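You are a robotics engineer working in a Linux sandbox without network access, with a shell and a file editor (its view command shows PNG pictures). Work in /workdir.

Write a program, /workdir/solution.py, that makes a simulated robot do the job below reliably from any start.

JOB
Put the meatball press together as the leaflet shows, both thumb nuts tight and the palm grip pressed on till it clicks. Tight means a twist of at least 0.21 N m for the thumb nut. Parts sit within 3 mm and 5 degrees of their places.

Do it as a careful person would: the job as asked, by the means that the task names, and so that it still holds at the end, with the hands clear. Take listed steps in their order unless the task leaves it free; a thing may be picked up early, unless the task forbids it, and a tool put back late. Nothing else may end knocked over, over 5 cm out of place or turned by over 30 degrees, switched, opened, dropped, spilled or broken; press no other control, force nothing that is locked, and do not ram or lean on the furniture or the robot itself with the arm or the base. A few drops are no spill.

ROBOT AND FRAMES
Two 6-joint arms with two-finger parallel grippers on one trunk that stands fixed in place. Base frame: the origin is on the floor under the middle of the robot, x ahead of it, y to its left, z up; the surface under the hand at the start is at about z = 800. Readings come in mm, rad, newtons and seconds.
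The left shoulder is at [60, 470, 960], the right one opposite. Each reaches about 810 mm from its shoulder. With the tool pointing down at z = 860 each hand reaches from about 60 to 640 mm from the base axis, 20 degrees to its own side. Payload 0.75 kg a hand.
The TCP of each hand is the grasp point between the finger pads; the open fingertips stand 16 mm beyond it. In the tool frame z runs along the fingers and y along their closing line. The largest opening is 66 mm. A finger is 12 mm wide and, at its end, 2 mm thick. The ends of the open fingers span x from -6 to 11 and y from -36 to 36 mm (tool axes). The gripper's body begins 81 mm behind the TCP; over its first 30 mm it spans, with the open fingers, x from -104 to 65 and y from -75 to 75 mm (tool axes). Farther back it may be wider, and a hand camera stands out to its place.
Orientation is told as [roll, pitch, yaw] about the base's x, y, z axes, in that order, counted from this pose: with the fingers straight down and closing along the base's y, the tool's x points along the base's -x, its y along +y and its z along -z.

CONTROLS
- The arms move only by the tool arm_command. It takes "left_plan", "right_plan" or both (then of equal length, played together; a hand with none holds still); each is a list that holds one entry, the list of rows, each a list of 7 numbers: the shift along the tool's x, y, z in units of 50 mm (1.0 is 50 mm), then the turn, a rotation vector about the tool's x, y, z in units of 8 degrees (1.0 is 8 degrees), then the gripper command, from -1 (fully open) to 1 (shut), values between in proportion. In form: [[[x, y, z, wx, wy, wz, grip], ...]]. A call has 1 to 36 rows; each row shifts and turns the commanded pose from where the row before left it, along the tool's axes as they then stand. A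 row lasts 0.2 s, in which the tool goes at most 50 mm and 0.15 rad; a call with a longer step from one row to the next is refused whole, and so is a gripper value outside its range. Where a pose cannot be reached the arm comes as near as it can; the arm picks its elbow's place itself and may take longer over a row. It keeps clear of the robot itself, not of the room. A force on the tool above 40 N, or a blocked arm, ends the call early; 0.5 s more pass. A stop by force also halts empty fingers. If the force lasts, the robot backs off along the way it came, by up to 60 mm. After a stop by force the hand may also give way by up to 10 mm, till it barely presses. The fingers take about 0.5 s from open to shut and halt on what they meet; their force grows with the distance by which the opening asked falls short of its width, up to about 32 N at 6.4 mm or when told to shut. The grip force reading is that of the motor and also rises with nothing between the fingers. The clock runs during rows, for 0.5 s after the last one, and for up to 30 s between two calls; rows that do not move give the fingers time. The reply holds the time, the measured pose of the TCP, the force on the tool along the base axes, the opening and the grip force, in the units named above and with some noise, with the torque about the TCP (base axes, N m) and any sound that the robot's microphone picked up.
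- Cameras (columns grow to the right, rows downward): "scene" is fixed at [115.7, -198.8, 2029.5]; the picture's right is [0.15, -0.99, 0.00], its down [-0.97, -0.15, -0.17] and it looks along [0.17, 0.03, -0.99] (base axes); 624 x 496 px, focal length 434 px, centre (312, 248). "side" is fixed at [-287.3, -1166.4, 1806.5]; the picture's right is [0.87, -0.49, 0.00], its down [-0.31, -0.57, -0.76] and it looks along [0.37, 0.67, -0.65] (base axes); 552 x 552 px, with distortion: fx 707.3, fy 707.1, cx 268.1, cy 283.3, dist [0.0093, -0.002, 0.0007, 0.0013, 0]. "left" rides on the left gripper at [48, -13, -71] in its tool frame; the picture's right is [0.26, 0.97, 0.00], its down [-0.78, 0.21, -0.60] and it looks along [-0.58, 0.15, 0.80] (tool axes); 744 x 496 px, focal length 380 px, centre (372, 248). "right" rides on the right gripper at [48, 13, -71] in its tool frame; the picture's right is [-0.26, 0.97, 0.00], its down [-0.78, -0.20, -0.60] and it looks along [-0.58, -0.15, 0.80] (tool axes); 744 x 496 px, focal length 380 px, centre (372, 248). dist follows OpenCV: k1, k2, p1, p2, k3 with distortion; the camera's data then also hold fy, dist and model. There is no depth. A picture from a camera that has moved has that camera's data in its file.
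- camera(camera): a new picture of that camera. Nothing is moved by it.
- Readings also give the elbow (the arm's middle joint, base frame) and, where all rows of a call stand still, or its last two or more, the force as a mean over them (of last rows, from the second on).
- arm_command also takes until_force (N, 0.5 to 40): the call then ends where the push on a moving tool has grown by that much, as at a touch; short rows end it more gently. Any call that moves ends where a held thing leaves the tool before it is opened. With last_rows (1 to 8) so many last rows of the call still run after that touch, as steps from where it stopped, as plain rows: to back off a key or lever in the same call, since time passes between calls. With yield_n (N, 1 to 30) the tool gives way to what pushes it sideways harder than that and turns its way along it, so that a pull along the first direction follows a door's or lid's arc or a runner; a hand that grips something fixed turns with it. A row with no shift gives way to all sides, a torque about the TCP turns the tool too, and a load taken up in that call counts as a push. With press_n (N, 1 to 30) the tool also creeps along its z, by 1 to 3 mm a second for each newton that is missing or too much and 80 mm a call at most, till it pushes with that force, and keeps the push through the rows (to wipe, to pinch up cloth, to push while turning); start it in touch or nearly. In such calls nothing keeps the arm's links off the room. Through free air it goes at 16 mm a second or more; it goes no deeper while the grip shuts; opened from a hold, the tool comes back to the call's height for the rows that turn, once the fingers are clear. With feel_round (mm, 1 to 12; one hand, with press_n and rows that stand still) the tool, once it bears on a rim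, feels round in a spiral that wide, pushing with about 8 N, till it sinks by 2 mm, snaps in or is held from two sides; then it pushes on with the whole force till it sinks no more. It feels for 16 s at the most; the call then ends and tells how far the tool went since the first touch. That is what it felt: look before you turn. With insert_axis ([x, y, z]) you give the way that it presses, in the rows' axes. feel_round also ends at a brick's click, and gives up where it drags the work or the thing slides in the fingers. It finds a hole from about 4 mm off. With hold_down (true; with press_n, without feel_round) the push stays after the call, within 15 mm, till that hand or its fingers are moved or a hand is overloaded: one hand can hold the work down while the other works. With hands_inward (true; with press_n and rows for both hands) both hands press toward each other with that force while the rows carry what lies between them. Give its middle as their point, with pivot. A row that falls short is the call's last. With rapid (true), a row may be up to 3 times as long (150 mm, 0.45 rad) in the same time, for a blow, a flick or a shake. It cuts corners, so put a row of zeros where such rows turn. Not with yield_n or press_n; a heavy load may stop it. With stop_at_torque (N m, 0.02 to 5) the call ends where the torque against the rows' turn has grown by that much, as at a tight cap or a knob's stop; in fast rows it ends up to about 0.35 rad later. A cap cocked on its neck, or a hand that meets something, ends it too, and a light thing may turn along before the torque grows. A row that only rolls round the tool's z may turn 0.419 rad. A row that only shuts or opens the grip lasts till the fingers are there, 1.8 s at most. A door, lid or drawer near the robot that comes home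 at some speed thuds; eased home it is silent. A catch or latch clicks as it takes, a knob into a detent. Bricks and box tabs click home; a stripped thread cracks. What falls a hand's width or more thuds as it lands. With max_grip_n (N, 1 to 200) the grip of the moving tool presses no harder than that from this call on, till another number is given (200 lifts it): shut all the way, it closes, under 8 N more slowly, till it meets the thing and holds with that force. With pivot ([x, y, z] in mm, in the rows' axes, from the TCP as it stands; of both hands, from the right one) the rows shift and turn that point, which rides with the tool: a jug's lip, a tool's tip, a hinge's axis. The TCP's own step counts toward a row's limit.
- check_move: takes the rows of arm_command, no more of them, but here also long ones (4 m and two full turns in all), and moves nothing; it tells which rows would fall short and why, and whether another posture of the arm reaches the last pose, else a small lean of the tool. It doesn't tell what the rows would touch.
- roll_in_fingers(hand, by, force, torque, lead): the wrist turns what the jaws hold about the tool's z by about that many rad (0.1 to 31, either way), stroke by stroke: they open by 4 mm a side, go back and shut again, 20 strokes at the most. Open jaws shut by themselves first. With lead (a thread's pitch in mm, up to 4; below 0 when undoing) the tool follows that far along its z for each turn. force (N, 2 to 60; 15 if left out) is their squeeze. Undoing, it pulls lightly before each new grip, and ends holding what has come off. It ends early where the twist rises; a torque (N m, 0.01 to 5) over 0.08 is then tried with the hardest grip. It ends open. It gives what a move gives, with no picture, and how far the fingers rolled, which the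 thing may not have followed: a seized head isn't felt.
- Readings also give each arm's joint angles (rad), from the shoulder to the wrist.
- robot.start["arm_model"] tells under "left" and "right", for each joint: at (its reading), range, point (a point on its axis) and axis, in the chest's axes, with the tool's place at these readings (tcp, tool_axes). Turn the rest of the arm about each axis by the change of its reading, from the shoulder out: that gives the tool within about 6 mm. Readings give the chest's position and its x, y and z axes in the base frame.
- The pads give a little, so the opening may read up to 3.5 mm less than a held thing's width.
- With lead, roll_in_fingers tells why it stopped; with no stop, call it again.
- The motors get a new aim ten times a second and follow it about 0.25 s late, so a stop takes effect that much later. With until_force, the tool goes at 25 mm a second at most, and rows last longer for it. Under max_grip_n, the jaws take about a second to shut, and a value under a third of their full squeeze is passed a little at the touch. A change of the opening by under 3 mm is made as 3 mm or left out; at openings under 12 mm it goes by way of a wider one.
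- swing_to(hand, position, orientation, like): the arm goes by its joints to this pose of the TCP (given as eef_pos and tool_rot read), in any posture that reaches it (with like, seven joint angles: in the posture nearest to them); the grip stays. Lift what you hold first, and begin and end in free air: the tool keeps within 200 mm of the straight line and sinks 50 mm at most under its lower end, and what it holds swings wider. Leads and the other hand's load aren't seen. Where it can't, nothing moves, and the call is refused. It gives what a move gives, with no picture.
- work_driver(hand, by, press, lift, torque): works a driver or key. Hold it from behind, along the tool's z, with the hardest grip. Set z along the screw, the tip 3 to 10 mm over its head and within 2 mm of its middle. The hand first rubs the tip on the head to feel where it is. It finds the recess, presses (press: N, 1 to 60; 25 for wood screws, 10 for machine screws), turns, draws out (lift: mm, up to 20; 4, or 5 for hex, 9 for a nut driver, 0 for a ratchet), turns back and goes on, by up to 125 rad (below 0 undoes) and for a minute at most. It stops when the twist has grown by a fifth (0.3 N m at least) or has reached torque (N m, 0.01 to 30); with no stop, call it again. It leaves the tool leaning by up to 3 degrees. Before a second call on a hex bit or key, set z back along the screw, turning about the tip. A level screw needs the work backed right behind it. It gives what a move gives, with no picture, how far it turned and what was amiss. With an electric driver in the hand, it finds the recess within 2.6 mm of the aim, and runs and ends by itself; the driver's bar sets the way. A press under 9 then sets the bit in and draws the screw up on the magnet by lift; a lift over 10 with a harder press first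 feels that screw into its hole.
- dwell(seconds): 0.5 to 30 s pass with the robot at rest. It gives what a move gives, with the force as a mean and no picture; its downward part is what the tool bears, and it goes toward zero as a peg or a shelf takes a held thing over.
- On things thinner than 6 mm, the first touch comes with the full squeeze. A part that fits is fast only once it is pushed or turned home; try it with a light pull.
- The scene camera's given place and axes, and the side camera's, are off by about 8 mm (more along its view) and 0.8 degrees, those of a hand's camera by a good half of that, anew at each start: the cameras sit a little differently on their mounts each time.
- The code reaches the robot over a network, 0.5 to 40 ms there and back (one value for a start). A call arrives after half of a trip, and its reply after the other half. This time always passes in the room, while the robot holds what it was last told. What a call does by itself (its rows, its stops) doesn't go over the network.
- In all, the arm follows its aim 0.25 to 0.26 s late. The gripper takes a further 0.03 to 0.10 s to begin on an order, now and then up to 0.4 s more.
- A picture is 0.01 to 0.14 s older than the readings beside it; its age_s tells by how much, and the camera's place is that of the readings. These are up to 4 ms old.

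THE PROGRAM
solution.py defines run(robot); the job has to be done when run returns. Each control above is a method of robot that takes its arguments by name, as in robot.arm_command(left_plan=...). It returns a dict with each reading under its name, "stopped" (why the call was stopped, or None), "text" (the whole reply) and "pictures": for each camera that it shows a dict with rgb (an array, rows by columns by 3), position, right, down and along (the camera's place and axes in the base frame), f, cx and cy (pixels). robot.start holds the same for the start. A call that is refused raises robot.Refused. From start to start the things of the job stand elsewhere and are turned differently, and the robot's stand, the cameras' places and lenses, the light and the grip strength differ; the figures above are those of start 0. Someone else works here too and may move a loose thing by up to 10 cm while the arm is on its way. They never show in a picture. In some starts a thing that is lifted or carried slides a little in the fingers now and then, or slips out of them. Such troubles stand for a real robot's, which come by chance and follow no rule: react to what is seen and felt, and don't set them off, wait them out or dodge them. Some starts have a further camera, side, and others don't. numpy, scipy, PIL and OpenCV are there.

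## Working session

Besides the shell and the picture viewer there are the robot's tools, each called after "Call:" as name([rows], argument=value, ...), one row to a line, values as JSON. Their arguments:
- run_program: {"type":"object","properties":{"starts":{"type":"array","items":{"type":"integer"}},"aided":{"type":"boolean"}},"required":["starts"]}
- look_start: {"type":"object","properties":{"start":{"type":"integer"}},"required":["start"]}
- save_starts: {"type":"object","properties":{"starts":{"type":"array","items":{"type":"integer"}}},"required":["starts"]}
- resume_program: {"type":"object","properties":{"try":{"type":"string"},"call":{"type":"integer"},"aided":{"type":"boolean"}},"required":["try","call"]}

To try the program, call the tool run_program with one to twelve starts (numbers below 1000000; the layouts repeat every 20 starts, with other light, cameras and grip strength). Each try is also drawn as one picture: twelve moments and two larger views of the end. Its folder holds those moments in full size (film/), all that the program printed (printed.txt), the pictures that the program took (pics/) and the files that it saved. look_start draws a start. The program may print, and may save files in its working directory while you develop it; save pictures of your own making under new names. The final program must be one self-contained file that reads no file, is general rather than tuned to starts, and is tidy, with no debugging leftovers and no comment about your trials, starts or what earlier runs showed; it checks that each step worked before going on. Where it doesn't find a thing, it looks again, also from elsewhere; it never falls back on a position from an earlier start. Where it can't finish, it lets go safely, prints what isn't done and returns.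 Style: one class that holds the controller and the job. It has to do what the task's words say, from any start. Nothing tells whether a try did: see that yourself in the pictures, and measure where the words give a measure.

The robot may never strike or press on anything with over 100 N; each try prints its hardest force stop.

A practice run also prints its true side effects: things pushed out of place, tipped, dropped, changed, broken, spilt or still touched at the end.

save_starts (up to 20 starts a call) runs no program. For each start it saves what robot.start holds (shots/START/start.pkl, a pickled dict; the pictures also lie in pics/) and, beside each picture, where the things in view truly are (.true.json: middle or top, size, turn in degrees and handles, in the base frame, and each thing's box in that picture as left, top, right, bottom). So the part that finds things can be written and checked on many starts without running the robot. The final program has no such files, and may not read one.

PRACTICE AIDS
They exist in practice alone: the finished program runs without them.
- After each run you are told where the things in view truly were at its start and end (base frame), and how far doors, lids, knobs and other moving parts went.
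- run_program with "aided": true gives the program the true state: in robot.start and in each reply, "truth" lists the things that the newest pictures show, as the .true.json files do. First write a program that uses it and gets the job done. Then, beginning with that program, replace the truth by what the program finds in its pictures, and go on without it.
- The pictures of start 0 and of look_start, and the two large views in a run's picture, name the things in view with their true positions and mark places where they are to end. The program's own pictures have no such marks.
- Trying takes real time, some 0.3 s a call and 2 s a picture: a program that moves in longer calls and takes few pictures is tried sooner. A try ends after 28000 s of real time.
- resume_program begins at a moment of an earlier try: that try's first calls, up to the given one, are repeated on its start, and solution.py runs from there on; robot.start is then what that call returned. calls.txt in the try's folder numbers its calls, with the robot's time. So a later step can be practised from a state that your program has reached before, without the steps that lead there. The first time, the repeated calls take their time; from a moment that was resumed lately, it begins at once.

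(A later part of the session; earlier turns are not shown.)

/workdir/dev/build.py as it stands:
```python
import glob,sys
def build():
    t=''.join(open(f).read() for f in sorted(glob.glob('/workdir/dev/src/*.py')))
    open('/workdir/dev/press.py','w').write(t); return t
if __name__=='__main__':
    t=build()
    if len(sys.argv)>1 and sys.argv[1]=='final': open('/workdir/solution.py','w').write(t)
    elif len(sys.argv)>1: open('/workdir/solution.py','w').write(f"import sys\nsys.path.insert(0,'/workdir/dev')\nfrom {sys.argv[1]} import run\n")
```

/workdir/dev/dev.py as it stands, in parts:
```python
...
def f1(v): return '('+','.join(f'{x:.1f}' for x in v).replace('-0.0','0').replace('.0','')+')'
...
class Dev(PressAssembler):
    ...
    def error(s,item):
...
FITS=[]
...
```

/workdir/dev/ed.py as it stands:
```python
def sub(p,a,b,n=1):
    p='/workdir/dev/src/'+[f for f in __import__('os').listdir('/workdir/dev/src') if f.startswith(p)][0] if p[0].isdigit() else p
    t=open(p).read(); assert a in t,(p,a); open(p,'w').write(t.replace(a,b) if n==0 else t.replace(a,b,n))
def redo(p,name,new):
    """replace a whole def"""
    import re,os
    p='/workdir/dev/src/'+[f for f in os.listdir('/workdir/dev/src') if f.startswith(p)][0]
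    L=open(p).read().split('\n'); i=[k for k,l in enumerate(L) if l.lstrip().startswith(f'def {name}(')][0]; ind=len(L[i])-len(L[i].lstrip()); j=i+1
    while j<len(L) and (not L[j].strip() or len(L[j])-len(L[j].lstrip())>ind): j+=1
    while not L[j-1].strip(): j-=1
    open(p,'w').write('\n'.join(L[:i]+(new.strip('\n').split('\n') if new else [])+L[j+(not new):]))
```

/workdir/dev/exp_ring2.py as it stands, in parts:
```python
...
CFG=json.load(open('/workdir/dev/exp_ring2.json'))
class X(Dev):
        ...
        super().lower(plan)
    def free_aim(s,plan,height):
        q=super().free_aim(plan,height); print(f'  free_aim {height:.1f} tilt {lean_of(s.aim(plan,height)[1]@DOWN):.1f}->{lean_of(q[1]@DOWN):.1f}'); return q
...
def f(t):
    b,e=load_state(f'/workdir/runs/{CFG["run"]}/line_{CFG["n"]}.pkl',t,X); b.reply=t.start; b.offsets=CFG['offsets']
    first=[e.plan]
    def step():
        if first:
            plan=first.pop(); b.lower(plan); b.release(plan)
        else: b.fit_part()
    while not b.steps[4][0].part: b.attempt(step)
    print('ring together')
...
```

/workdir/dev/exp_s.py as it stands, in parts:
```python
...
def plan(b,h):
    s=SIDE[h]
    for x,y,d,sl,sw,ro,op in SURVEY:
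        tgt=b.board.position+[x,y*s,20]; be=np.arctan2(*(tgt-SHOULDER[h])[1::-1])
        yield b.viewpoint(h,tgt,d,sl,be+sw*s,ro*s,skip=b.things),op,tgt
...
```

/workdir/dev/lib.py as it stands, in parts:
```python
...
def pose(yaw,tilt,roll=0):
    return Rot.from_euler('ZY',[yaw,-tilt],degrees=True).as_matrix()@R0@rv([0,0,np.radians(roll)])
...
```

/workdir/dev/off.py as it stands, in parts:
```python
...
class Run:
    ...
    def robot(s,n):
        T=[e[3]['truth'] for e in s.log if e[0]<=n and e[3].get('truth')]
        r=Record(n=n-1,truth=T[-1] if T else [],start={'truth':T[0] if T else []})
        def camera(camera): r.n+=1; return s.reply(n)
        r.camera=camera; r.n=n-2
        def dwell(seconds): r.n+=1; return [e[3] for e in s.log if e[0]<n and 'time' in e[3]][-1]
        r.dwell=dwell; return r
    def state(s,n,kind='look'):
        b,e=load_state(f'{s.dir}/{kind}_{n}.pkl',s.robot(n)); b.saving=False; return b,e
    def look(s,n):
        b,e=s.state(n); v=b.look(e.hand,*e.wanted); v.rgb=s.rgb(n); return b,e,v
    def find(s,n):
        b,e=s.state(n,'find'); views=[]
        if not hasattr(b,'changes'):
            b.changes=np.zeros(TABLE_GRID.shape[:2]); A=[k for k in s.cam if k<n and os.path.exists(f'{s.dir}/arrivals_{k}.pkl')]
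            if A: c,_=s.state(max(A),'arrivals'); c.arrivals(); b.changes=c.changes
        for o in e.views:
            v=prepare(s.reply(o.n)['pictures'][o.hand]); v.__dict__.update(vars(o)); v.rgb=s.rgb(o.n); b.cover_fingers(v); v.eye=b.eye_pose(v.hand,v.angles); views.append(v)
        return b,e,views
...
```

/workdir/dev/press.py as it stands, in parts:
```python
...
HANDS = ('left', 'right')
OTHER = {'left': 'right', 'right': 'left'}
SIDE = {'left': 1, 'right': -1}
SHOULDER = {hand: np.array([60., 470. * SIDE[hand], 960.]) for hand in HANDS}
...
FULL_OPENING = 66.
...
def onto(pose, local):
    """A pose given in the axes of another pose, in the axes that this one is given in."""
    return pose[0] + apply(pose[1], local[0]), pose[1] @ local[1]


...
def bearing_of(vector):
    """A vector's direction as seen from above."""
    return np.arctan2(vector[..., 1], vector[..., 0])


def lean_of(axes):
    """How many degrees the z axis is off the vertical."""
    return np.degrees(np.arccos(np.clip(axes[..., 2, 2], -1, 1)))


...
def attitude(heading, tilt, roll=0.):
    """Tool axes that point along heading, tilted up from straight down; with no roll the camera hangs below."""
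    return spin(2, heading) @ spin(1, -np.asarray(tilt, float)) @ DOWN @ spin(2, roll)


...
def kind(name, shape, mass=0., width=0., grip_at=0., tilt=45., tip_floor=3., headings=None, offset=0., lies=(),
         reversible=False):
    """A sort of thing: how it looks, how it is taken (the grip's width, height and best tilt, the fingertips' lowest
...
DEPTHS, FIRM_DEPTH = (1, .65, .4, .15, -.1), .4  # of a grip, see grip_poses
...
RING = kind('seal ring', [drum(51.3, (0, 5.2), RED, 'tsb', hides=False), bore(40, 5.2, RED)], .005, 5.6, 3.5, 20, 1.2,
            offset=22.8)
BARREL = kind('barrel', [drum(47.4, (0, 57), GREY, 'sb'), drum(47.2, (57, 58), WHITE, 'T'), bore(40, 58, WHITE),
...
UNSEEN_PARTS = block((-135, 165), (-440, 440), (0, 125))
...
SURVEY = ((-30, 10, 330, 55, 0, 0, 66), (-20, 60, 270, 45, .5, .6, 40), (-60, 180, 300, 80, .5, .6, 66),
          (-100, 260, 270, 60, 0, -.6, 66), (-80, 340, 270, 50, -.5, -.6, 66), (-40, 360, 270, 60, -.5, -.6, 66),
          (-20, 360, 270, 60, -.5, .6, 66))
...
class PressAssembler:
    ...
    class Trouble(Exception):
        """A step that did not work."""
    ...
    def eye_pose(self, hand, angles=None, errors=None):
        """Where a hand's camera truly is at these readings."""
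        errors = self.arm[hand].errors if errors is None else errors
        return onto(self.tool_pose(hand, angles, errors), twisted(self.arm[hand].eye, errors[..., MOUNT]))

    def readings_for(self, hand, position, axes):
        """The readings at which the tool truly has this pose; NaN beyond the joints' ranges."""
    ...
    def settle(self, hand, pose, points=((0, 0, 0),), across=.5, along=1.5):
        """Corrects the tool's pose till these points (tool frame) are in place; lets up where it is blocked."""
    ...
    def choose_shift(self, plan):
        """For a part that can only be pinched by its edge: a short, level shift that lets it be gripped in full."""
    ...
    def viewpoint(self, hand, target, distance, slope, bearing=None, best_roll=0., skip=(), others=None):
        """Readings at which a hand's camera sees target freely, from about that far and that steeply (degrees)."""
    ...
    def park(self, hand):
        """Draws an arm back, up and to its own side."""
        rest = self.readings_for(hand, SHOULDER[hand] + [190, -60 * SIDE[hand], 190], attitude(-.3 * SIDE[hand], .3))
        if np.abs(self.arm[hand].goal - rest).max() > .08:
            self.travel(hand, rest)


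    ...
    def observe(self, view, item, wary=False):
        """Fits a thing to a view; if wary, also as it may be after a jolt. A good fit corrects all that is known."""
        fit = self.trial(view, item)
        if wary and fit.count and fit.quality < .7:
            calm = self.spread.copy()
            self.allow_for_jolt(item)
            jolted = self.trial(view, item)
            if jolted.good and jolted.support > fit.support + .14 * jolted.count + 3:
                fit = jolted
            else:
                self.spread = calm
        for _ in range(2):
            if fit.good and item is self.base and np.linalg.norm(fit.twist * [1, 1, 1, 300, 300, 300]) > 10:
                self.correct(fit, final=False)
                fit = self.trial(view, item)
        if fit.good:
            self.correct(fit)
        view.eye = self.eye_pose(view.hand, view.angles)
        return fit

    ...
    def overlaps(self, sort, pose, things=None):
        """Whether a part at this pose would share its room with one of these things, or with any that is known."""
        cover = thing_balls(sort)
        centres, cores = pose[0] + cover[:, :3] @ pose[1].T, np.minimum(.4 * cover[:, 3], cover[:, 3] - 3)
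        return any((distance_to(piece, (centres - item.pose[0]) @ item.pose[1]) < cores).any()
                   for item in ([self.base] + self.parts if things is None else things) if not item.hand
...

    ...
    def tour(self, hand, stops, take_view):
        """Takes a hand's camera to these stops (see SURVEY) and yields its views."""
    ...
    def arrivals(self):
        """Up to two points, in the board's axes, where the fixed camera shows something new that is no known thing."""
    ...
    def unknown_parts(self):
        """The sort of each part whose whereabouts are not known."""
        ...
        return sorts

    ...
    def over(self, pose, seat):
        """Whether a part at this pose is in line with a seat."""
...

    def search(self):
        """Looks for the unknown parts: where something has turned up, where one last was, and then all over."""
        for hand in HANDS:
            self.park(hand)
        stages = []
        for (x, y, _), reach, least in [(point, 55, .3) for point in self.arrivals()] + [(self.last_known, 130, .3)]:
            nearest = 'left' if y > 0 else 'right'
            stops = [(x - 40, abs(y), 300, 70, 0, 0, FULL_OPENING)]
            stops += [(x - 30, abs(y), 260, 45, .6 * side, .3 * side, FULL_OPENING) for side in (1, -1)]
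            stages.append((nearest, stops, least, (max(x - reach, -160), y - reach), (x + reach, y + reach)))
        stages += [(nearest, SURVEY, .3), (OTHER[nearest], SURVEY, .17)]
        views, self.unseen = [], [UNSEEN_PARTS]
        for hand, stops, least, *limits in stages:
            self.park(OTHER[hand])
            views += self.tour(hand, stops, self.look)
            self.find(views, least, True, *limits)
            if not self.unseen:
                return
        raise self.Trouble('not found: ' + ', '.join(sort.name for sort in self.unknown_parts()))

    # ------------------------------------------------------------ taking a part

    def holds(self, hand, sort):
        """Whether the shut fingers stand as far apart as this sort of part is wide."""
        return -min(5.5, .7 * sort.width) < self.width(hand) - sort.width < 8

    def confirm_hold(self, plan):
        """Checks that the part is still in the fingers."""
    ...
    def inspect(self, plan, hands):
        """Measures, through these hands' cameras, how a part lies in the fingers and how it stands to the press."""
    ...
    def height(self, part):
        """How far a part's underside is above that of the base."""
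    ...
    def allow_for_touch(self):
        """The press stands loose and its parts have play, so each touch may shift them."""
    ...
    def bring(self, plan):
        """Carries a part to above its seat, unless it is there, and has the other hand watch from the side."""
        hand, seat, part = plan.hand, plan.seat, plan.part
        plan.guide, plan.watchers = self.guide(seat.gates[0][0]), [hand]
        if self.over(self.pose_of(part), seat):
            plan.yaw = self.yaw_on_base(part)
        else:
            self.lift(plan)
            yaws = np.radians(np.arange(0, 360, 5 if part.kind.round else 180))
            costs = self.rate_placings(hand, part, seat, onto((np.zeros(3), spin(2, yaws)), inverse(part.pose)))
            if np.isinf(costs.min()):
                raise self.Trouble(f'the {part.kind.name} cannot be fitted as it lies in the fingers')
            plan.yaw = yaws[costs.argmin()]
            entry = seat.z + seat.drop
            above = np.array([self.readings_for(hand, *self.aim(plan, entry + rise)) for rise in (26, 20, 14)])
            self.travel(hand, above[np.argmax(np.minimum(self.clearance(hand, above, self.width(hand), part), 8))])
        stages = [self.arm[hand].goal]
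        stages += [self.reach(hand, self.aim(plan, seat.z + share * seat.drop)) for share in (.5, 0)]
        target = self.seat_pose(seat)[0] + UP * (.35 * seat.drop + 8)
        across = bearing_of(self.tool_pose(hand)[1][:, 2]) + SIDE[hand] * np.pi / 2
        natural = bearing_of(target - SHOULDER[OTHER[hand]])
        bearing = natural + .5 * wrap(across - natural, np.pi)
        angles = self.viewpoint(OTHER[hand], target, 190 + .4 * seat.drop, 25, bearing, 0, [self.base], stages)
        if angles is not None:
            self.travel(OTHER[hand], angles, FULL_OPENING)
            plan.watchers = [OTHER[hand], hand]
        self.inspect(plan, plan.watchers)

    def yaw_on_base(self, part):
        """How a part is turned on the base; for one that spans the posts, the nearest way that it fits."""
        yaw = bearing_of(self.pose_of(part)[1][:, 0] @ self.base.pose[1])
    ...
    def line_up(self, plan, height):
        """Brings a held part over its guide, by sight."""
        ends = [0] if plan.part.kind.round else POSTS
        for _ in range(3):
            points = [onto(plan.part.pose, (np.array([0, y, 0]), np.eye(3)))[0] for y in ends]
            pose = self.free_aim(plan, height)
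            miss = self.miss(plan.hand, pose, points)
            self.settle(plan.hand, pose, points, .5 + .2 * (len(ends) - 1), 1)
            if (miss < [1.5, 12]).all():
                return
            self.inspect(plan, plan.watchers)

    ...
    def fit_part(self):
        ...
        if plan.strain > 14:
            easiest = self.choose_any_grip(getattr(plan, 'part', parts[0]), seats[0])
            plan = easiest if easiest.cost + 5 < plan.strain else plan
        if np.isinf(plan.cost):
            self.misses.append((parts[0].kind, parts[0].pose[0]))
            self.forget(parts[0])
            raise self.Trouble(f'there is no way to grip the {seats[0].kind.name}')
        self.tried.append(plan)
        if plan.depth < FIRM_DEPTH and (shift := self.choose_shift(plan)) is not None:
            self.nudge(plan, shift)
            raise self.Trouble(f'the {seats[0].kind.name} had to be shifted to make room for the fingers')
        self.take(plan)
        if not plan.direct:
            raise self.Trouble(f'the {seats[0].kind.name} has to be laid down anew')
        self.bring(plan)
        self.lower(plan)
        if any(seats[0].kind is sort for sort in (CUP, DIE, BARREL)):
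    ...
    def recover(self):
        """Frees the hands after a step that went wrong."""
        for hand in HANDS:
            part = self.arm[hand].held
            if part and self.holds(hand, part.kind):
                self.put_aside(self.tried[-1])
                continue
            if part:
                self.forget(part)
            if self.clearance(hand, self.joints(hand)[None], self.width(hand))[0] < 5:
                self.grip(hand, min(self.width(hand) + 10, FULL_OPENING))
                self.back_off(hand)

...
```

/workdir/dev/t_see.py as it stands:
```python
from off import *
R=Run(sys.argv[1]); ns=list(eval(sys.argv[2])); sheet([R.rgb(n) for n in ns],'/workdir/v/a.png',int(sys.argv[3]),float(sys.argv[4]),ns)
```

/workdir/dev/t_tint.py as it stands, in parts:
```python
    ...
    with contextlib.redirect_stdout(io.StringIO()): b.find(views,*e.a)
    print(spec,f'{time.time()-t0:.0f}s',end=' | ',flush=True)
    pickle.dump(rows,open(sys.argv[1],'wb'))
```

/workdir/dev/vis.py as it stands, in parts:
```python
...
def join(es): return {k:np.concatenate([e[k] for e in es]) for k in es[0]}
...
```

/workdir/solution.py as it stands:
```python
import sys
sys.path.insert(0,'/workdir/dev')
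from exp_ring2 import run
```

```bash
cd /workdir/dev && python3 - <<'E'
from ed import *
sub('07','''            offset=22.8)''','''            offset=22.8, lies=(50, 72))''')
sub('70','''        if plan.depth < FIRM_DEPTH and (shift := self.choose_shift(plan)) is not None:''',
'''        on_board = self.height(plan.part) < 12 + plan.part.kind.height and lean_of(plan.origin[1]) % 180 < 200
        if plan.depth < FIRM_DEPTH and (shift := self.choose_shift(plan)) is not None:''') if 0 else None
E
python3 build.py; cat > t_lean.py <<'E'
from off import *
R=Run(sys.argv[1])
for n in eval(sys.argv[2]):
    b,e,views=R.find(n); t0=time.time()
    b.find(views,*e.a)
    for f in sorted(FITS,key=lambda f:-f.merit)[:4]:
        print('   ',f'{f.merit:.2f} ev {f.evidence:.1f}',b.error(f),'overlap',b.overlaps(f.kind,f.pose))
    print(n,len(views),e.a[0],f'{time.time()-t0:.0f}s')
E
export OPENBLAS_NUM_THREADS=1; (python3 t_lean.py 044_start231 "(359,368,408,417)" > t1.out &  python3 t_lean.py 044_start231 "(446,455,498)" > t2.out; wait); cat t1.out t2.out
```

```text
  FOUND seal ring 0.30 at(40.8,-56.8,47) e(104.7,-47.7,30) t68/143
  missing [] real 7
    0.30 ev 1.6 at(40.8,-56.8,47) e(104.7,-47.7,30) t68/143 overlap True
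    0.20 ev 0.5 at(-28.7,-89.2,26.3) e(35.2,-80.1,9.3) t70/143 overlap True
    0.17 ev 0.3 at(1.7,-89.5,25.7) e(65.5,-80.3,8.7) t70/143 overlap True
    0.14 ev -0.1 at(23.6,-89.9,25.8) e(87.4,-80.7,8.8) t71/143 overlap True
359 3 0.3 7s
  FOUND seal ring 0.52 at(-61.7,-7.3,16.3) e(2.2,1.8,-0.7) t37/143
  missing [] real 22
    0.52 ev 8.3 at(-61.7,-7.3,16.3) e(2.2,1.8,-0.7) t37/143 overlap True
    0.48 ev 7.4 at(-61.7,-7.3,16.3) e(2.2,1.8,-0.7) t37/143 overlap True
    0.19 ev 0.8 at(-70,-10.5,25.3) e(-6.1,-1.4,8.3) t67/143 overlap True
    0.11 ev -0.8 at(-72.1,-20.2,40.6) e(-8.3,-11.1,23.6) t49/143 overlap True
368 6 0.3 14s
  missing ['seal ring'] real 29
    0.28 ev 1.5 at(40.4,-61.6,47.8) e(33.2,-50.7,-54.2) t68/139 overlap False
    0.22 ev 0.7 at(-4,-89.4,25.5) e(-11.2,-78.5,-76.5) t70/139 overlap True
    0.17 ev 0.2 at(-28.5,-88.5,26.5) e(-35.7,-77.6,-75.5) t71/139 overlap True
    0.13 ev -0.3 at(23.6,-90.2,26.1) e(16.4,-79.3,-75.9) t70/139 overlap True
408 3 0.3 7s
  FOUND seal ring 0.45 at(8.6,-10.8,102.1) e(1.4,0.1,0.1) t41/139
  missing [] real 48
    0.45 ev 6.5 at(8.6,-10.8,102.1) e(1.4,0.1,0.1) t41/139 overlap True
    0.45 ev 6.4 at(8.7,-10.8,102.1) e(1.5,0.1,0.1) t41/139 overlap True
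    0.17 ev 0.2 at(46.3,54.5,43.7) e(39.1,65.4,-58.3) t72/139 overlap False
    0.16 ev 0.1 at(-25.1,80.2,20.8) e(-32.3,91.1,-81.2) t55/139 overlap True
417 6 0.3 18s
  missing ['seal ring'] real 8
    0.20 ev 0.5 at(40.7,-58.3,47.2) e(3.3,-40.9,6.2) t68/128 overlap False
    0.18 ev 0.4 at(6.7,-90.2,26.3) e(-30.6,-72.8,-14.7) t71/128 overlap True
    0.17 ev 0.2 at(-28.3,-88.7,25.1) e(-65.7,-71.3,-15.9) t72/128 overlap True
    0.12 ev -0.4 at(23.1,-90.8,27.3) e(-14.2,-73.5,-13.7) t71/128 overlap True
446 3 0.3 8s
  missing ['seal ring'] real 29
    0.18 ev 0.5 at(42.2,-72.3,41.9) e(4.9,-54.9,0.9) t69/128 overlap False
    0.18 ev 0.4 at(48,-61.6,28.3) e(10.6,-44.2,-12.7) t69/128 overlap True
    0.17 ev 0.1 at(-26,79.3,21.2) e(-63.3,96.6,-19.8) t53/128 overlap True
    0.16 ev 0.2 at(42.1,-28.1,46.2) e(4.8,-10.8,5.2) t68/128 overlap False
455 6 0.3 20s
  missing ['seal ring'] real 95
    0.16 ev 0.2 at(49.8,-60.7,24.4) e(12.5,-43.3,-16.6) t69/128 overlap True
    0.13 ev -0.4 at(-60.4,40.5,43.4) e(-97.7,57.9,2.4) t73/128 overlap False
    0.11 ev -0.9 at(-1.1,0.9,98.9) e(-38.4,18.3,57.9) t4/128 overlap False
    0.11 ev -0.7 at(-33.2,200.7,28.1) e(-70.5,218,-12.9) t70/128 overlap True
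498 20 0.17 64s
```

```bash
cd /workdir/dev && python3 - <<'E'
from ed import *
sub('07','lies=(50, 72))','lies=(55,))')
E
python3 build.py; export OPENBLAS_NUM_THREADS=1; (python3 t_lean.py 044_start231 "(359,408,476)" > t1.out &  (python3 t_lean.py 044_start231 "(446,455)";python3 t_lean.py 042_start221 "(490,)") > t2.out; wait); cat t1.out t2.out | grep -v missing; grep -l "seal ring is not in the fingers\|DROP.*seal ring" ../runs/0[34]*/trace.txt
```

```text
359 3 0.3 5s
408 3 0.3 4s
    0.14 ev -0.1 at(-24.8,75,25.1) e(-62.1,92.3,-15.9) t47/128 overlap True
476 13 0.3 28s
446 3 0.3 4s
    0.11 ev -0.2 at(30.5,73.3,21.2) e(-6.8,90.6,-19.8) t48/128 overlap True
    0.10 ev -0.5 at(-26,78.3,23.5) e(-63.3,95.6,-17.5) t50/128 overlap True
455 6 0.3 13s
  FOUND seal ring 0.38 at(-5.7,6.5,102.7) e(0.3,-0.5,-0.3) t34/35
    0.38 ev 3.6 at(-5.7,6.5,102.7) e(0.3,-0.5,-0.3) t34/35 overlap True
    0.24 ev 1.5 at(-6.8,7.3,105) e(-0.8,0.3,2) t41/35 overlap True
    0.22 ev 1.1 at(-4.7,5.4,100.3) e(1.3,-1.6,-2.7) t17/35 overlap True
    0.14 ev -0.1 at(-29.5,-77.4,22.6) e(-23.5,-84.4,-80.4) t52/35 overlap True
490 3 0.3 8s
../runs/033_start26/trace.txt
../runs/033_start29/trace.txt
../runs/044_start231/trace.txt
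```

```bash
cd /workdir/dev && python3 - <<'E'
from ed import *
sub('40','''        if wary and fit.count and fit.quality < .7:
''','''        if wary and fit.count and (fit.quality < .7 or not fit.good):
''')
sub('40','''            if jolted.good and jolted.support > fit.support + .14 * jolted.count + 3:
''','''            if jolted.good and jolted.support > (fit.support + .14 * jolted.count + 3 if fit.surprise < 45 else 10):
''')
sub('70','''        if plan.depth < FIRM_DEPTH and (shift := self.choose_shift(plan)) is not None:''',
'''        if plan.depth < FIRM_DEPTH and self.height(plan.part) < 50 and (shift := self.choose_shift(plan)) is not None:''')
sub('50','''                    self.inspect(plan, plan.watchers)
                fingertips =''','''                    self.inspect(plan, plan.watchers)
                if not part.fit.good:
                    raise self.Trouble('the seal ring has swung round in the fingers')
                fingertips =''')
sub('50','''            self.settle(plan.hand, pose, points, .5 + .2 * (len(ends) - 1), 1)
''','''            self.settle(plan.hand, pose, points, .5 + .2 * (len(ends) - 1), 1)
''')
sub('70','''        """Frees the hands after a step that went wrong."""
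''','''        """Frees the hands after a step that went wrong."""
        if self.base:
            self.allow_for_touch()
''')
E
python3 build.py; cat > t_jolt.py <<'E'
from off import *
R=Run('044_start231')
for n in (402,405,408,414,417,449,483):
    b,e=R.state(n); p=b.base.pose; b.look(e.hand,*e.wanted); print('     base',f1(p[0]),f'{np.degrees(bearing_of(p[1][:,0])):.1f} ->',f1(b.base.pose[0]),f'{np.degrees(bearing_of(b.base.pose[1][:,0])):.1f}','board',f'{np.degrees(bearing_of(b.board.pose[1][:,0])):.1f}',f1((b.base.pose[0]-b.board.pose[0])@b.board.pose[1]),[(t['centre'],t['yaw']) for t in b.robot.truth if t['name']=='press base'])
E
export OPENBLAS_NUM_THREADS=1; python3 t_jolt.py; grep -h -o "B[0-9]*/[0-9]*/s[0-9]*!" ../runs/03[2367]*/trace.txt | awk -F'[B/s!]' '$5>=45' | tr '\n' ' '; echo; grep -h -o "[0-9]*/[0-9]*/s[0-9][0-9][0-9]*! at[^t]*" ../runs/03[2367]*/trace.txt | awk -F'[/s!]' '$4>=45'
```

```text
  #402 r B31/73/s2
     base (408,11.1,808.7) 0.1 -> (408,11,808.7) 0.1 board 0.2 (-0.2,-0.6,8.5) [([400.0, 11.0, 902.0], -91.0)]
  #405 r B39/84/s5
     base (408,11,808.7) 0.1 -> (407.9,11,808.6) 0.1 board 0.2 (-0.3,-0.6,8.5) [([400.0, 11.0, 902.0], -91.0)]
  #408 r B60/148/s1
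     base (407.9,11,808.6) 0.1 -> (409.2,10.6,808.8) -1.2 board 0.2 (1,-1,8.7) [([400.0, 11.0, 902.0], -91.0)]
  #414 r B40/70/s18
     base (407.9,11,808.6) 0.1 -> (408,11,808.6) 0.0 board 0.2 (-0.2,-0.6,8.5) [([400.0, 11.0, 902.0], -91.0)]
  #417 r B58/142/s0
     base (408,11,808.6) 0.0 -> (409.1,10.9,808.7) -1.2 board 0.2 (1,-0.7,8.6) [([400.0, 11.0, 902.0], -91.0)]
  #449 r B64/147/s0
     base (408,10.9,808.6) -0.0 -> (409.2,10.5,808.7) -1.2 board 0.2 (1.1,-1.2,8.6) [([400.0, 11.0, 902.0], -91.0)]
  #483 l B35/61/s8 bridge bar:72/54/s58!
     base (408.2,10.8,808.6) -0.2 -> (408.2,10.8,808.6) -0.2 board 0.2 (0.1,-1,8.5) [([400.0, 11.0, 902.0], -91.0)]
```

```bash
cd /workdir/dev && python3 - <<'E'
from ed import *
redo('45','search','''
    def search(self):
        """Looks for unknown parts: where something has turned up, where one last was, behind the press, all over."""
        def finds(hand, stops, least, *limits, afresh=False):
            self.park(OTHER[hand])
            latest = list(self.tour(hand, stops, self.look))
            views.extend(latest)
            self.find(latest if afresh else views, least, True, *limits)
            return not self.unseen

        for hand in HANDS:
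            self.park(hand)
        views, self.unseen = [], [UNSEEN_PARTS]
        for (x, y, _), reach in [(point, 55) for point in self.arrivals()] + [(self.last_known, 130)]:
            nearest = 'left' if y > 0 else 'right'
            stops = [(x - 40, abs(y), 300, 70, 0, 0, FULL_OPENING)]
            stops += [(x - 30, abs(y), 260, 45, .6 * side, .3 * side, FULL_OPENING) for side in (1, -1)]
            if finds(nearest, stops, .3, (max(x - reach, -160), y - reach), (x + reach, y + reach)):
                return
        x, y, _ = (self.base.pose[0] - self.board.pose[0]) @ self.board.pose[1]
        for hand in (nearest, OTHER[nearest]):
            stops = [(x + 55, y * SIDE[hand], 220, slope, -1.1, 0, FULL_OPENING) for slope in (35, 65)]
            if finds(hand, stops, .3, (x + 10, y - 120), (x + 130, y + 120), afresh=True):
                return
        if not (finds(nearest, SURVEY, .3) or finds(OTHER[nearest], SURVEY, .17)):
            raise self.Trouble('not found: ' + ', '.join(sort.name for sort in self.unknown_parts()))
''')
E
python3 build.py; cat > t_beh.py <<'E'
from off import *
R=Run('044_start231')
b,e=R.state(435 if os.path.exists(R.dir+'/state_435.pkl') else 436,'state') if 0 else R.state(446,'find')
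print([os.path.basename(f) for f in glob.glob(R.dir+'/state_*')])
for hand in HANDS:
    o=OTHER[hand]; rest=b.readings_for(o, SHOULDER[o] + [190, -60 * SIDE[o], 190], attitude(-.3 * SIDE[o], .3))
    for swing in (-.8,-1.1,-1.4):
      for slope in (35,65):
        target = onto(b.board.pose, (np.array([55, 0, 20]), np.eye(3)))[0]
        a=b.viewpoint(hand,target,220,slope,bearing_of(target - SHOULDER[hand]) + swing * SIDE[hand],0,b.parts,[rest])
        print(hand,swing,slope,None if a is None else f1(b.eye_pose(hand,a)[0]-b.base.pose[0]))
E
export OPENBLAS_NUM_THREADS=1; python3 t_beh.py
```

```text
['state_561.pkl', 'state_750.pkl', 'state_876.pkl', 'state_396.pkl', 'state_813.pkl', 'state_624.pkl', 'state_435.pkl', 'state_498.pkl', 'state_687.pkl', 'state_432.pkl', 'state_347.pkl']
left -0.8 35 (71.3,185.1,213.7)
left -0.8 65 (27.1,161.3,231.9)
left -1.1 35 (78.3,184.4,213.7)
left -1.1 65 (75.7,162.4,231.9)
left -1.4 35 (85.3,183.4,213.7)
left -1.4 65 (120.9,149.4,232.2)
right -0.8 35 (74.2,-181.4,213.8)
right -0.8 65 (29.8,-158.3,231.9)
right -1.1 35 (81.2,-180.6,213.8)
right -1.1 65 (76.1,-159.3,231.6)
right -1.4 35 (86.2,-180.1,213.5)
right -1.4 65 (82.2,-158.3,231.6)
```

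```bash
cd /workdir/dev && python3 - <<'E'
from ed import *
sub('45','''            stops = [(x + 55, y * SIDE[hand], 220, slope, -1.1, 0, FULL_OPENING) for slope in (35, 65)]''',
'''            stops = [(x + 55, y * SIDE[hand], 220, *way, 0, FULL_OPENING) for way in ((35, -.9), (70, -1.5))]''')
sub('/workdir/dev/exp_ring2.py','''/line_{CFG["n"]}.pkl''','''/{CFG.get("kind","line")}_{CFG["n"]}.pkl''')
sub('/workdir/dev/exp_ring2.py','''first=[e.plan]''','''first=[e.plan] if hasattr(e,'plan') else []; press.ATTEMPTS=CFG.get('attempts',12)''')
sub('/workdir/dev/exp_ring2.py','''    def free_aim(''','''    def search(s):
        try: super().search(); s.lost=0
        except s.Trouble:
            s.lost=getattr(s,'lost',0)+1
            if s.lost>1: raise RuntimeError('lost')
            raise
    def free_aim(''')
E
echo '{"run":"044_start231","kind":"state","n":435,"attempts":16,"offsets":[[3,14,125],[30,0,125],[0,-28,125],[-14,-12,122]]}' > exp_ring2.json; python3 build.py exp_ring2
```

```text
(no output)
```

Call:
resume_program(try="044_start231", call=435, aided=true)

```text
start 231: the program ran to its end; ended at 1179 s after 154 calls; force stops 0; side effects: none; picture: runs/045_start231/film.png
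truly, at the start (base frame, mm): catch cup middle [448.0, 358.0, 827.0], turned -90.0 degrees; cradle plate middle [460.0, 217.0, 824.0], turned -90.0 degrees; brass die middle [375.0, -220.0, 822.0], turned 56.0 degrees; seal ring middle [448.0, -223.0, 819.0], turned -90.0 degrees; press barrel middle [450.0, -349.0, 838.0], turned -150.0 degrees; press plunger middle [390.0, -153.0, 863.0], turned 0.0 degrees; bridge bar middle [384.0, 217.0, 822.0], turned -90.0 degrees; short spacer middle [280.0, 140.0, 826.0], turned -97.0 degrees; long spacer middle [374.0, 330.0, 848.0], turned -23.0 degrees; short spacer middle [315.0, 193.0, 835.0], turned -176.0 degrees; long spacer middle [309.0, 331.0, 848.0], turned -113.0 degrees; thumb nut middle [518.0, -40.0, 807.0], turned -153.0 degrees; thumb nut middle [315.0, -267.0, 816.0], turned 3.0 degrees; palm grip middle [348.0, -336.0, 825.0], turned -90.0 degrees; press base middle [398.0, 12.0, 902.0], turned -90.0 degrees; draining board middle [398.0, 12.0, 812.0], turned -90.0 degrees
truly, at the end (base frame, mm): catch cup middle [400.0, 10.0, 847.0], turned 22.0 degrees; cradle plate middle [400.0, 11.0, 888.0], turned -92.0 degrees; brass die middle [400.0, 10.0, 902.0], turned -79.0 degrees; seal ring middle [437.0, -7.0, 850.0], turned -48.0 degrees; press barrel middle [450.0, -349.0, 838.0], turned -150.0 degrees; press plunger middle [390.0, -153.0, 863.0], turned 0.0 degrees; bridge bar middle [384.0, 217.0, 822.0], turned -90.0 degrees; short spacer middle [398.0, -51.0, 855.0], turned 147.0 degrees; long spacer middle [374.0, 330.0, 848.0], turned -23.0 degrees; short spacer middle [401.0, 72.0, 855.0], turned -161.0 degrees; long spacer middle [309.0, 331.0, 848.0], turned -113.0 degrees; thumb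 nut middle [518.0, -40.0, 807.0], turned -153.0 degrees; thumb nut middle [315.0, -267.0, 816.0], turned 3.0 degrees; palm grip middle [348.0, -336.0, 825.0], turned -90.0 degrees; black meatball middle [587.0, 399.0, 815.0], turned -148.0 degrees; black meatball middle [589.0, 429.0, 814.0], turned 145.0 degrees
ARRIVED #437 (12,-108,20) true
Trouble: not found: seal ring
ARRIVED #514 (12,-108,20) true
press.PressAssembler.Trouble: not found: seal ring
RuntimeError: lost
end #589 real 821
```

```bash
cd /workdir/dev && grep -v -E "^  #[0-9]+ [lr] B[^ ]*$" ../runs/045_start231/trace.txt | cut -c1-130 | head -90
```

```text
  ARRIVED #437 (12,-108,20) true
  missing ['seal ring'] real 211
  missing ['seal ring'] real 241
  missing ['seal ring'] real 266
  missing ['seal ring'] real 295
  missing ['seal ring'] real 376
  missing ['seal ring'] real 486
Trouble: not found: seal ring
  ARRIVED #514 (12,-108,20) true
  missing ['seal ring'] real 535
  missing ['seal ring'] real 570
  missing ['seal ring'] real 601
  missing ['seal ring'] real 632
  missing ['seal ring'] real 710
  missing ['seal ring'] real 821
Traceback (most recent call last):
  File "/workdir/dev/exp_ring2.py", line 13, in search
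    try: super().search(); s.lost=0
         ~~~~~~~~~~~~~~^^
  File "/workdir/dev/press.py", line 1623, in search
    raise self.Trouble('not found: ' + ', '.join(sort.name for sort in self.unknown_parts()))
press.PressAssembler.Trouble: not found: seal ring

During handling of the above exception, another exception occurred:

Traceback (most recent call last):
  File "/workdir/dev/dev.py", line 76, in fit_part
    s.save(f'state_{s.robot.n}.pkl'); super().fit_part()
                                      ~~~~~~~~~~~~~~~~^^
  File "/workdir/dev/press.py", line 2004, in fit_part
    self.search()
    ~~~~~~~~~~~^^
  File "/workdir/dev/exp_ring2.py", line 16, in search
    if s.lost>1: raise RuntimeError('lost')
                 ^^^^^^^^^^^^^^^^^^^^^^^^^^
RuntimeError: lost
end #589 real 821
```

```bash
cd /workdir/dev && export OPENBLAS_NUM_THREADS=1; sed -n 1,22p ../runs/045_start231/trace.txt | cut -c1-100; python3 t_see.py 045_start231 "(458,461,465,468)" 2 .9;  python3 t_lean.py 045_start231 "(461,468)"
```

```text
  ARRIVED #437 (12,-108,20) true
  #440 r B32/73/s5
  #443 r B45/95/s31
  #446 r B54/132/s1
  missing ['seal ring'] real 211
  #449 r B60/108/s1
  #452 r B46/108/s2
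  #455 r B59/128/s1
  missing ['seal ring'] real 241
  #458 r B56/85/s1
  #461 r B40/78/s9
  missing ['seal ring'] real 266
  #465 l B48/86/s5
  #468 l B53/99/s3
  missing ['seal ring'] real 295
  #472 r B47/116/s0
  #475 r B44/78/s2
  #478 r B70/34/s0
  #481 r B82/19/s1
  #484 r B69/11/s0
  #487 r B-
  #490 r B55/71/s1
  missing ['seal ring'] real 5
    0.20 ev 0.3 at(29,75.9,23.9) e(-8.3,93.2,-17.1) t48/128 overlap True
    0.20 ev 0.3 at(30.6,-103.5,24.4) e(-6.7,-86.2,-16.6) t57/128 overlap False
    0.19 ev 0.5 at(37.2,-15.9,40.2) e(-0.1,1.5,-0.8) t51/128 overlap True
    0.18 ev 0.3 at(28.4,-96.2,39.6) e(-8.9,-78.8,-1.4) t63/128 overlap False
461 2 0.3 5s
  missing ['seal ring'] real 11
    0.20 ev 0.4 at(1.1,2.5,93.9) e(-36.2,19.8,52.9) t6/128 overlap True
    0.19 ev 0.4 at(37.6,-16,42.5) e(0.3,1.3,1.5) t53/128 overlap False
    0.16 ev 0.1 at(30,-78.6,23.9) e(-7.3,-61.3,-17.1) t55/128 overlap True
    0.12 ev -0.3 at(28.4,96.9,40) e(-8.9,114.3,-1) t60/128 overlap False
468 2 0.3 5s
```

View /workdir/v/a.png

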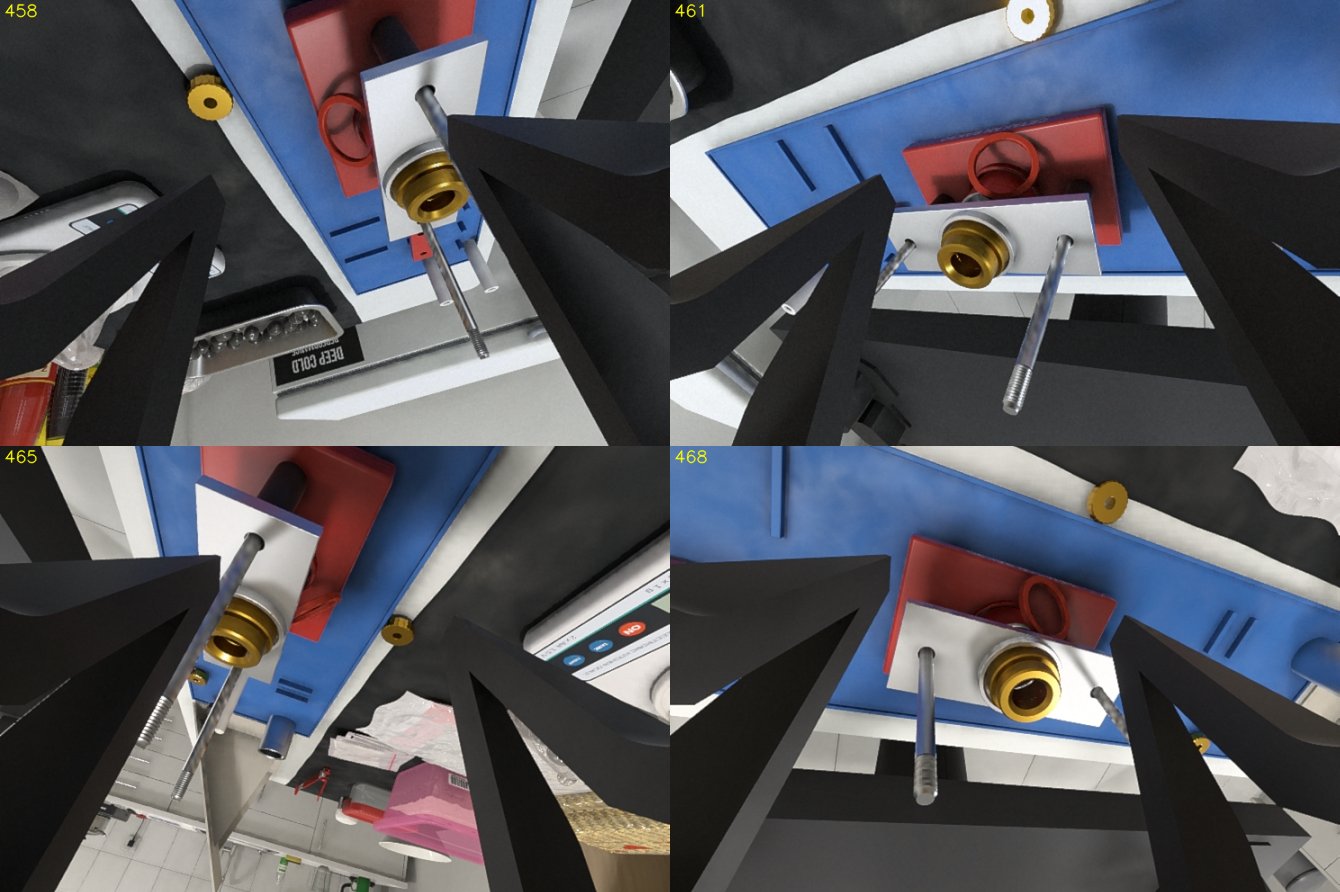

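```bash
cd /workdir/dev && sed -n 1,200p src/08_pictures.py
```

```text
# ---------------------------------------------------------------- pictures

FIT_FLOOR = np.diag([.1] * 3 + [.0005] * 3)**2  # how far a thing may seem off in any one picture
VIEW_DOUBT = np.diag([1.] * 3 + [.003] * 3)**2  # likewise in a picture from afar


def prepare(picture):
    """A view: a picture with its camera, the gradients of its colours and a map for each look."""
    rgb = cv2.GaussianBlur(np.asarray(picture['rgb'], np.float32), (0, 0), .7)
    red, green, blue = cv2.split(rgb)
    total = red + green + blue + 30
    blueness = np.clip((blue - red) / total / .25, 0, 1)
    maps = np.stack([total / 765, -blueness, blueness, np.clip((red - green) / total / .3, -.3, 1),
                     np.clip((green - blue) / total / .25, -.6, 1), np.minimum(red, green) / 130,
                     -np.log(rgb.max(2) + 15) / .9])
    across, down = (cv2.Scharr(rgb, -1, *order) / 32 for order in ((1, 0), (0, 1)))
    tensor = np.dstack([(across**2).sum(2), 2 * (across * down).sum(2), (down**2).sum(2), total / 3 + 15])
    axes = Rotation.from_matrix(np.c_[picture['right'], picture['down'], picture['along']]).as_matrix()
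    return Record(maps=maps, tensor=tensor, eye=(np.array(picture['position'], float), axes), focal=picture['f'],
                  middle=np.array([picture['cx'], picture['cy']]) - .5, hand=None, balls=np.zeros((0, 4)),
                  free=np.pad(np.ones(np.subtract(total.shape, 6), bool), 3))


def project(view, points, eye=None):
    """The pixels at which points show."""
    position, axes = eye or view.eye
    local = (points - position) @ axes
    return local[..., :2] / np.maximum(local[..., 2:], 1) * view.focal + view.middle


def in_view(view, point, radius):
    """Whether any of a ball can lie in a view."""
    local = (point - view.eye[0]) @ view.eye[1]
    return (np.abs(local[:2]) - view.middle / view.focal * local[2] < 1.4 * radius).all()


def nearest_pixels(view, pixels):
    """Rows and columns, kept within the picture."""
    height, width = view.free.shape
    return (np.clip(pixels[..., 1] + .5, 0, height - 1).astype(np.int32),
            np.clip(pixels[..., 0] + .5, 0, width - 1).astype(np.int32))


def chosen(table, which):
    """Some rows of a table that is kept by columns."""
    return Record(**{name: column[which] for name, column in vars(table).items()})


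def outline(sort, view, pose):
    """The edges of a thing that face a view, in its own axes: points, tangents, outward directions, looks."""
    table, eye = sort.edges, (view.eye[0] - pose[0]) @ pose[1]
    points, outward, tangents = table.points.copy(), table.normals.copy(), np.cross(UP, table.normals)
    sight, side = eye - points, table.face == 0
    facing = sight[:, 2] * table.face > 0
    shows = facing | ((sight * outward).sum(1) > 0) & ~table.hole
    outward[~facing] = UP * table.face[~facing, None]
    away = np.hypot(*sight[side].T[:2])
    grazing = np.arccos(table.radius[side] / np.maximum(away, table.radius[side]))
    bearing = bearing_of(sight[side]) + (table.group[side] % 2 * 2 - 1) * grazing
    outward[side], tangents[side], shows[side] = spin(2, bearing)[..., 0], UP, away > 1.3 * table.radius[side]
    points[side] += outward[side] * table.radius[side, None]
    hiding = [piece for piece in sort.shape if piece.hides]
    within = np.isfinite(first_hit(solids(sort), eye, points + outward * .6, -.1)) & ~table.hole
    shows &= (table.inner | ~within) & (first_hit(hiding, eye, points.copy(), -.3) > 1)
    look = np.where(within & (table.look != WHITE), PLAIN, table.look)
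    return chosen(Record(points=points, tangents=tangents, outward=outward, look=look, group=table.group,
                         spacing=table.spacing), shows)


def finger_outline(view, pose):
    """The edges of the fingers that their own camera sees, in the tool frame."""
    rows = []
    for side in (-1, 1):
        corners = (FINGER_RIDGE + [0, view.opening / 2, 0]) * [1, side, 1]
        for group, (first, count) in enumerate(((0, 14), (2, 8), (3, 14))):
            start, end = corners[first], corners[first + 1]
            outward = ([1., 0, 0], [0, -side, 1.], [-1., -side, 0])[group]
            rows += [(start + share * (end - start), (end - start) / np.linalg.norm(end - start), outward, BLACK,
                      2 * group + (side > 0), 1.5) for share in np.linspace(.12, .88, count)]
    return Record(**dict(zip(('points', 'tangents', 'outward', 'look', 'group', 'spacing'), map(np.array, zip(*rows)))))


def edges_in(view, model, pose, blockers=()):
    """A model's edges as they lie in a view, and how far (pixels) a twist of the model moves them sideways."""
    points = pose[0] + model.points @ pose[1].T
    pixels, local = project(view, points), (points - view.eye[0]) @ view.eye[1]
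    along = project(view, points + model.tangents @ pose[1].T * .1) - pixels
    length = np.linalg.norm(along, axis=1) + 1e-9
    normals = along[:, ::-1] * [-1, 1] / length[:, None]
    outward = project(view, points + model.outward @ pose[1].T * .1) - pixels
    normals *= np.copysign(1, (outward * normals).sum(1))[:, None]
    depth = np.maximum(local[:, 2:], 1)
    pull = np.c_[normals, -(normals * local[:, :2] / depth).sum(1)] * view.focal / depth @ view.eye[1].T
    shows = (depth[:, 0] > 20) & view.free[nearest_pixels(view, pixels)]
    for pieces, (position, axes) in blockers:
        if shows.any():
            shows[shows] = first_hit(pieces, (view.eye[0] - position) @ axes, (points[shows] - position) @ axes, .8) > 1
    rays, towards = points - view.eye[0], view.balls[:, :3] - view.eye[0]
    share = np.clip(rays @ towards.T / (rays**2).sum(1, keepdims=True), 0, 1)
    shows &= (np.linalg.norm(share[..., None] * rays[:, None] - towards, axis=2) > view.balls[:, 3] + 1).all(1)
    return chosen(Record(points=points, pixels=pixels, normals=normals, look=model.look, group=model.group,
                         slopes=np.c_[pull, np.cross(points - pose[0], pull)], scale=view.focal / depth[:, 0],
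                         weight=np.minimum(model.spacing * length * 10 / 3, 1)), shows)


def profiles(view, edges, reach):
    """Across each edge point, every half pixel up to reach: how well an edge there suits, and its exact offset."""
    offsets = np.arange(-2 * reach - 4, 2 * reach + 5) / 2
    spots = (edges.pixels[:, None] + offsets[:, None] * edges.normals[:, None]).astype(np.float32)
    tensor = cv2.remap(view.tensor, spots, None, cv2.INTER_CUBIC, borderMode=cv2.BORDER_REPLICATE)
    xx, xy, yy, level = np.moveaxis(tensor, 2, 0)
    x, y = edges.normals.T[..., None]
    across = np.maximum(x * x * xx + x * y * xy + y * y * yy, 1e-6)
    slope = np.sqrt(across)
    before, here, after = slope[:, 3:-5], slope[:, 4:-4], slope[:, 5:-3]
    clean = np.clip(1 - 3 * np.abs(xx + yy - across) / across, 0, 1)[:, 4:-4]
    strength = np.clip((here - 1.5) / level[:, 4:-4] * 12, 0, 1) * clean * (here >= before) * (here > after)
    looks = np.zeros(slope.shape, np.float32)
    for look in np.unique(edges.look):
        looks[edges.look == look] = cv2.remap(view.maps[look], spots[edges.look == look], None, cv2.INTER_LINEAR,
                                              borderMode=cv2.BORDER_REPLICATE)
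    suits = np.where(edges.look[:, None] <= GREY, .6, .3 + .7 * np.clip((looks[:, :-8] - looks[:, 8:]) * 2.5, 0, 1))
    exact = offsets[4:-4] + .25 * np.clip((before - after) / np.minimum(before - 2 * here + after, -1e-6), -1, 1)
    return strength * suits * view.free[nearest_pixels(view, spots[:, 4:-4])], exact


def best_twist(edges, suits, twist, prior, doubt, rng):
    """Searches at random, ever more narrowly, for the further twist that lays the most edges on the picture's."""
    step, reach = np.zeros(6), suits.shape[1] // 4
    rows, stiffness = np.arange(len(suits)), np.linalg.inv(prior)
    for count in (3000, 800, 500, 400):
        tries = step + rng.standard_normal((count, 6)) @ np.linalg.cholesky(doubt).T
        tries[0] = step
        blur = max(1.6, .5 * np.sqrt(((edges.slopes @ doubt) * edges.slopes).sum(1).mean()))
        smooth = cv2.GaussianBlur(suits.astype(np.float32), (0, 1), blur, borderType=cv2.BORDER_CONSTANT)
        smooth = np.minimum(smooth * blur * 2.5, 1)
        columns = np.clip(2 * (tries @ edges.slopes.T + reach) + .5, 0, 4 * reach).astype(np.int32)
        surprise = (((twist + tries) @ stiffness) * (twist + tries)).sum(1)
        scores = smooth[rows, columns] @ edges.weight * 40 / (edges.weight.sum() + 15) - .5 * surprise
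        best = tries[np.argsort(-scores)[:25]]
        step, doubt = best[:6].mean(0), np.cov(best.T) + .01 * doubt
    return step, doubt


def fitted_twist(edges, suits, exact, twist, prior):
    """The further twist that fits best (each stretch of edge may be biased), its covariance, each point's support."""
    groups = np.unique(edges.group)[None] == edges.group[:, None]
    design = np.c_[edges.slopes, (np.c_[groups, np.ones(len(groups))]) * np.hypot(.25, .1 * edges.scale)[:, None]]
    stiffness = np.eye(design.shape[1])
    stiffness[:6, :6] = np.linalg.inv(prior)
    rows, solution = np.arange(len(design)), np.zeros(design.shape[1])
    for width in np.array([2, 1.4, 1, .8])[:, None, None] * np.hypot(.9, .15 * edges.scale)[:, None]:
        liking = suits / (1 + ((exact - (design @ solution)[:, None]) / width)**2)**2
        best = liking.argmax(1)
        support = liking[rows, best] * edges.weight
        normal = (design.T * support * 4) @ design + stiffness
        solution = np.linalg.solve(normal, (design.T * support * 4) @ exact[rows, best] - stiffness[:, :6] @ twist)
    return solution[:6], np.linalg.inv(normal)[:6, :6], support


def align(views, model, pose, prior, blockers, rng):
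    """Fits a model (a function from a view and a pose to its edges) to views, from a pose known up to prior."""
    twist, doubt, fits, blurs = np.zeros(6), prior, 0, []
    for attempt in range(8):
        moved = twisted(pose, twist)
        seen = [(view, edges_in(view, model(view, moved), moved, blockers)) for view in views]
        seen = [(view, edges) for view, edges in seen if edges.weight.sum() > 4]
        if not seen:
            return Record(quality=0., count=0., support=0., surprise=0., blur=0.)
        for number, (_, edges) in enumerate(seen):
            edges.group = edges.group + 1000 * number
        edges = Record(**{name: np.concatenate([getattr(edges, name) for _, edges in seen])
                          for name in vars(seen[0][1])})
        blurs.append(np.sqrt(np.percentile(((edges.slopes @ doubt) * edges.slopes).sum(1), 85)))
        searching = blurs[-1] > 1.3 and attempt < 3 and not fits
        reach = int(min(3 * blurs[-1] + 3, 100)) if searching else 5
        suits, exact = map(np.concatenate, zip(*(profiles(view, part, reach) for view, part in seen)))
        if searching:
            step, doubt = best_twist(edges, suits, twist, prior, doubt, rng)
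            doubt = doubt + np.outer(step, step) * .04
        else:
            step, doubt, support = fitted_twist(edges, suits, exact, twist, prior)
            fits += 1
        twist = twist + step
        if fits and (np.abs(edges.slopes @ step).max() < .6 or fits > 3):
            break
    return Record(twist=twist, spread=doubt, support=support.sum(), count=edges.weight.sum(), blur=blurs[0],
                  quality=support.sum() / edges.weight.sum(), surprise=twist @ np.linalg.solve(prior, twist),
                  edges=edges, shares=support / edges.weight)


def best_alignment(views, model, pose, prior, blockers, rng):
    """The best of several fits where the pose is so little known that one may go astray."""
    fits = [align(views, model, pose, prior, blockers, rng)]
    while fits[-1].blur > 3 and len(fits) < min(1 + fits[0].blur / 3, 6):
        fits.append(align(views, model, pose, prior, blockers, rng))
    return max(fits, key=lambda fit: fit.support / (fit.count + 15) - fit.surprise / 400)
```

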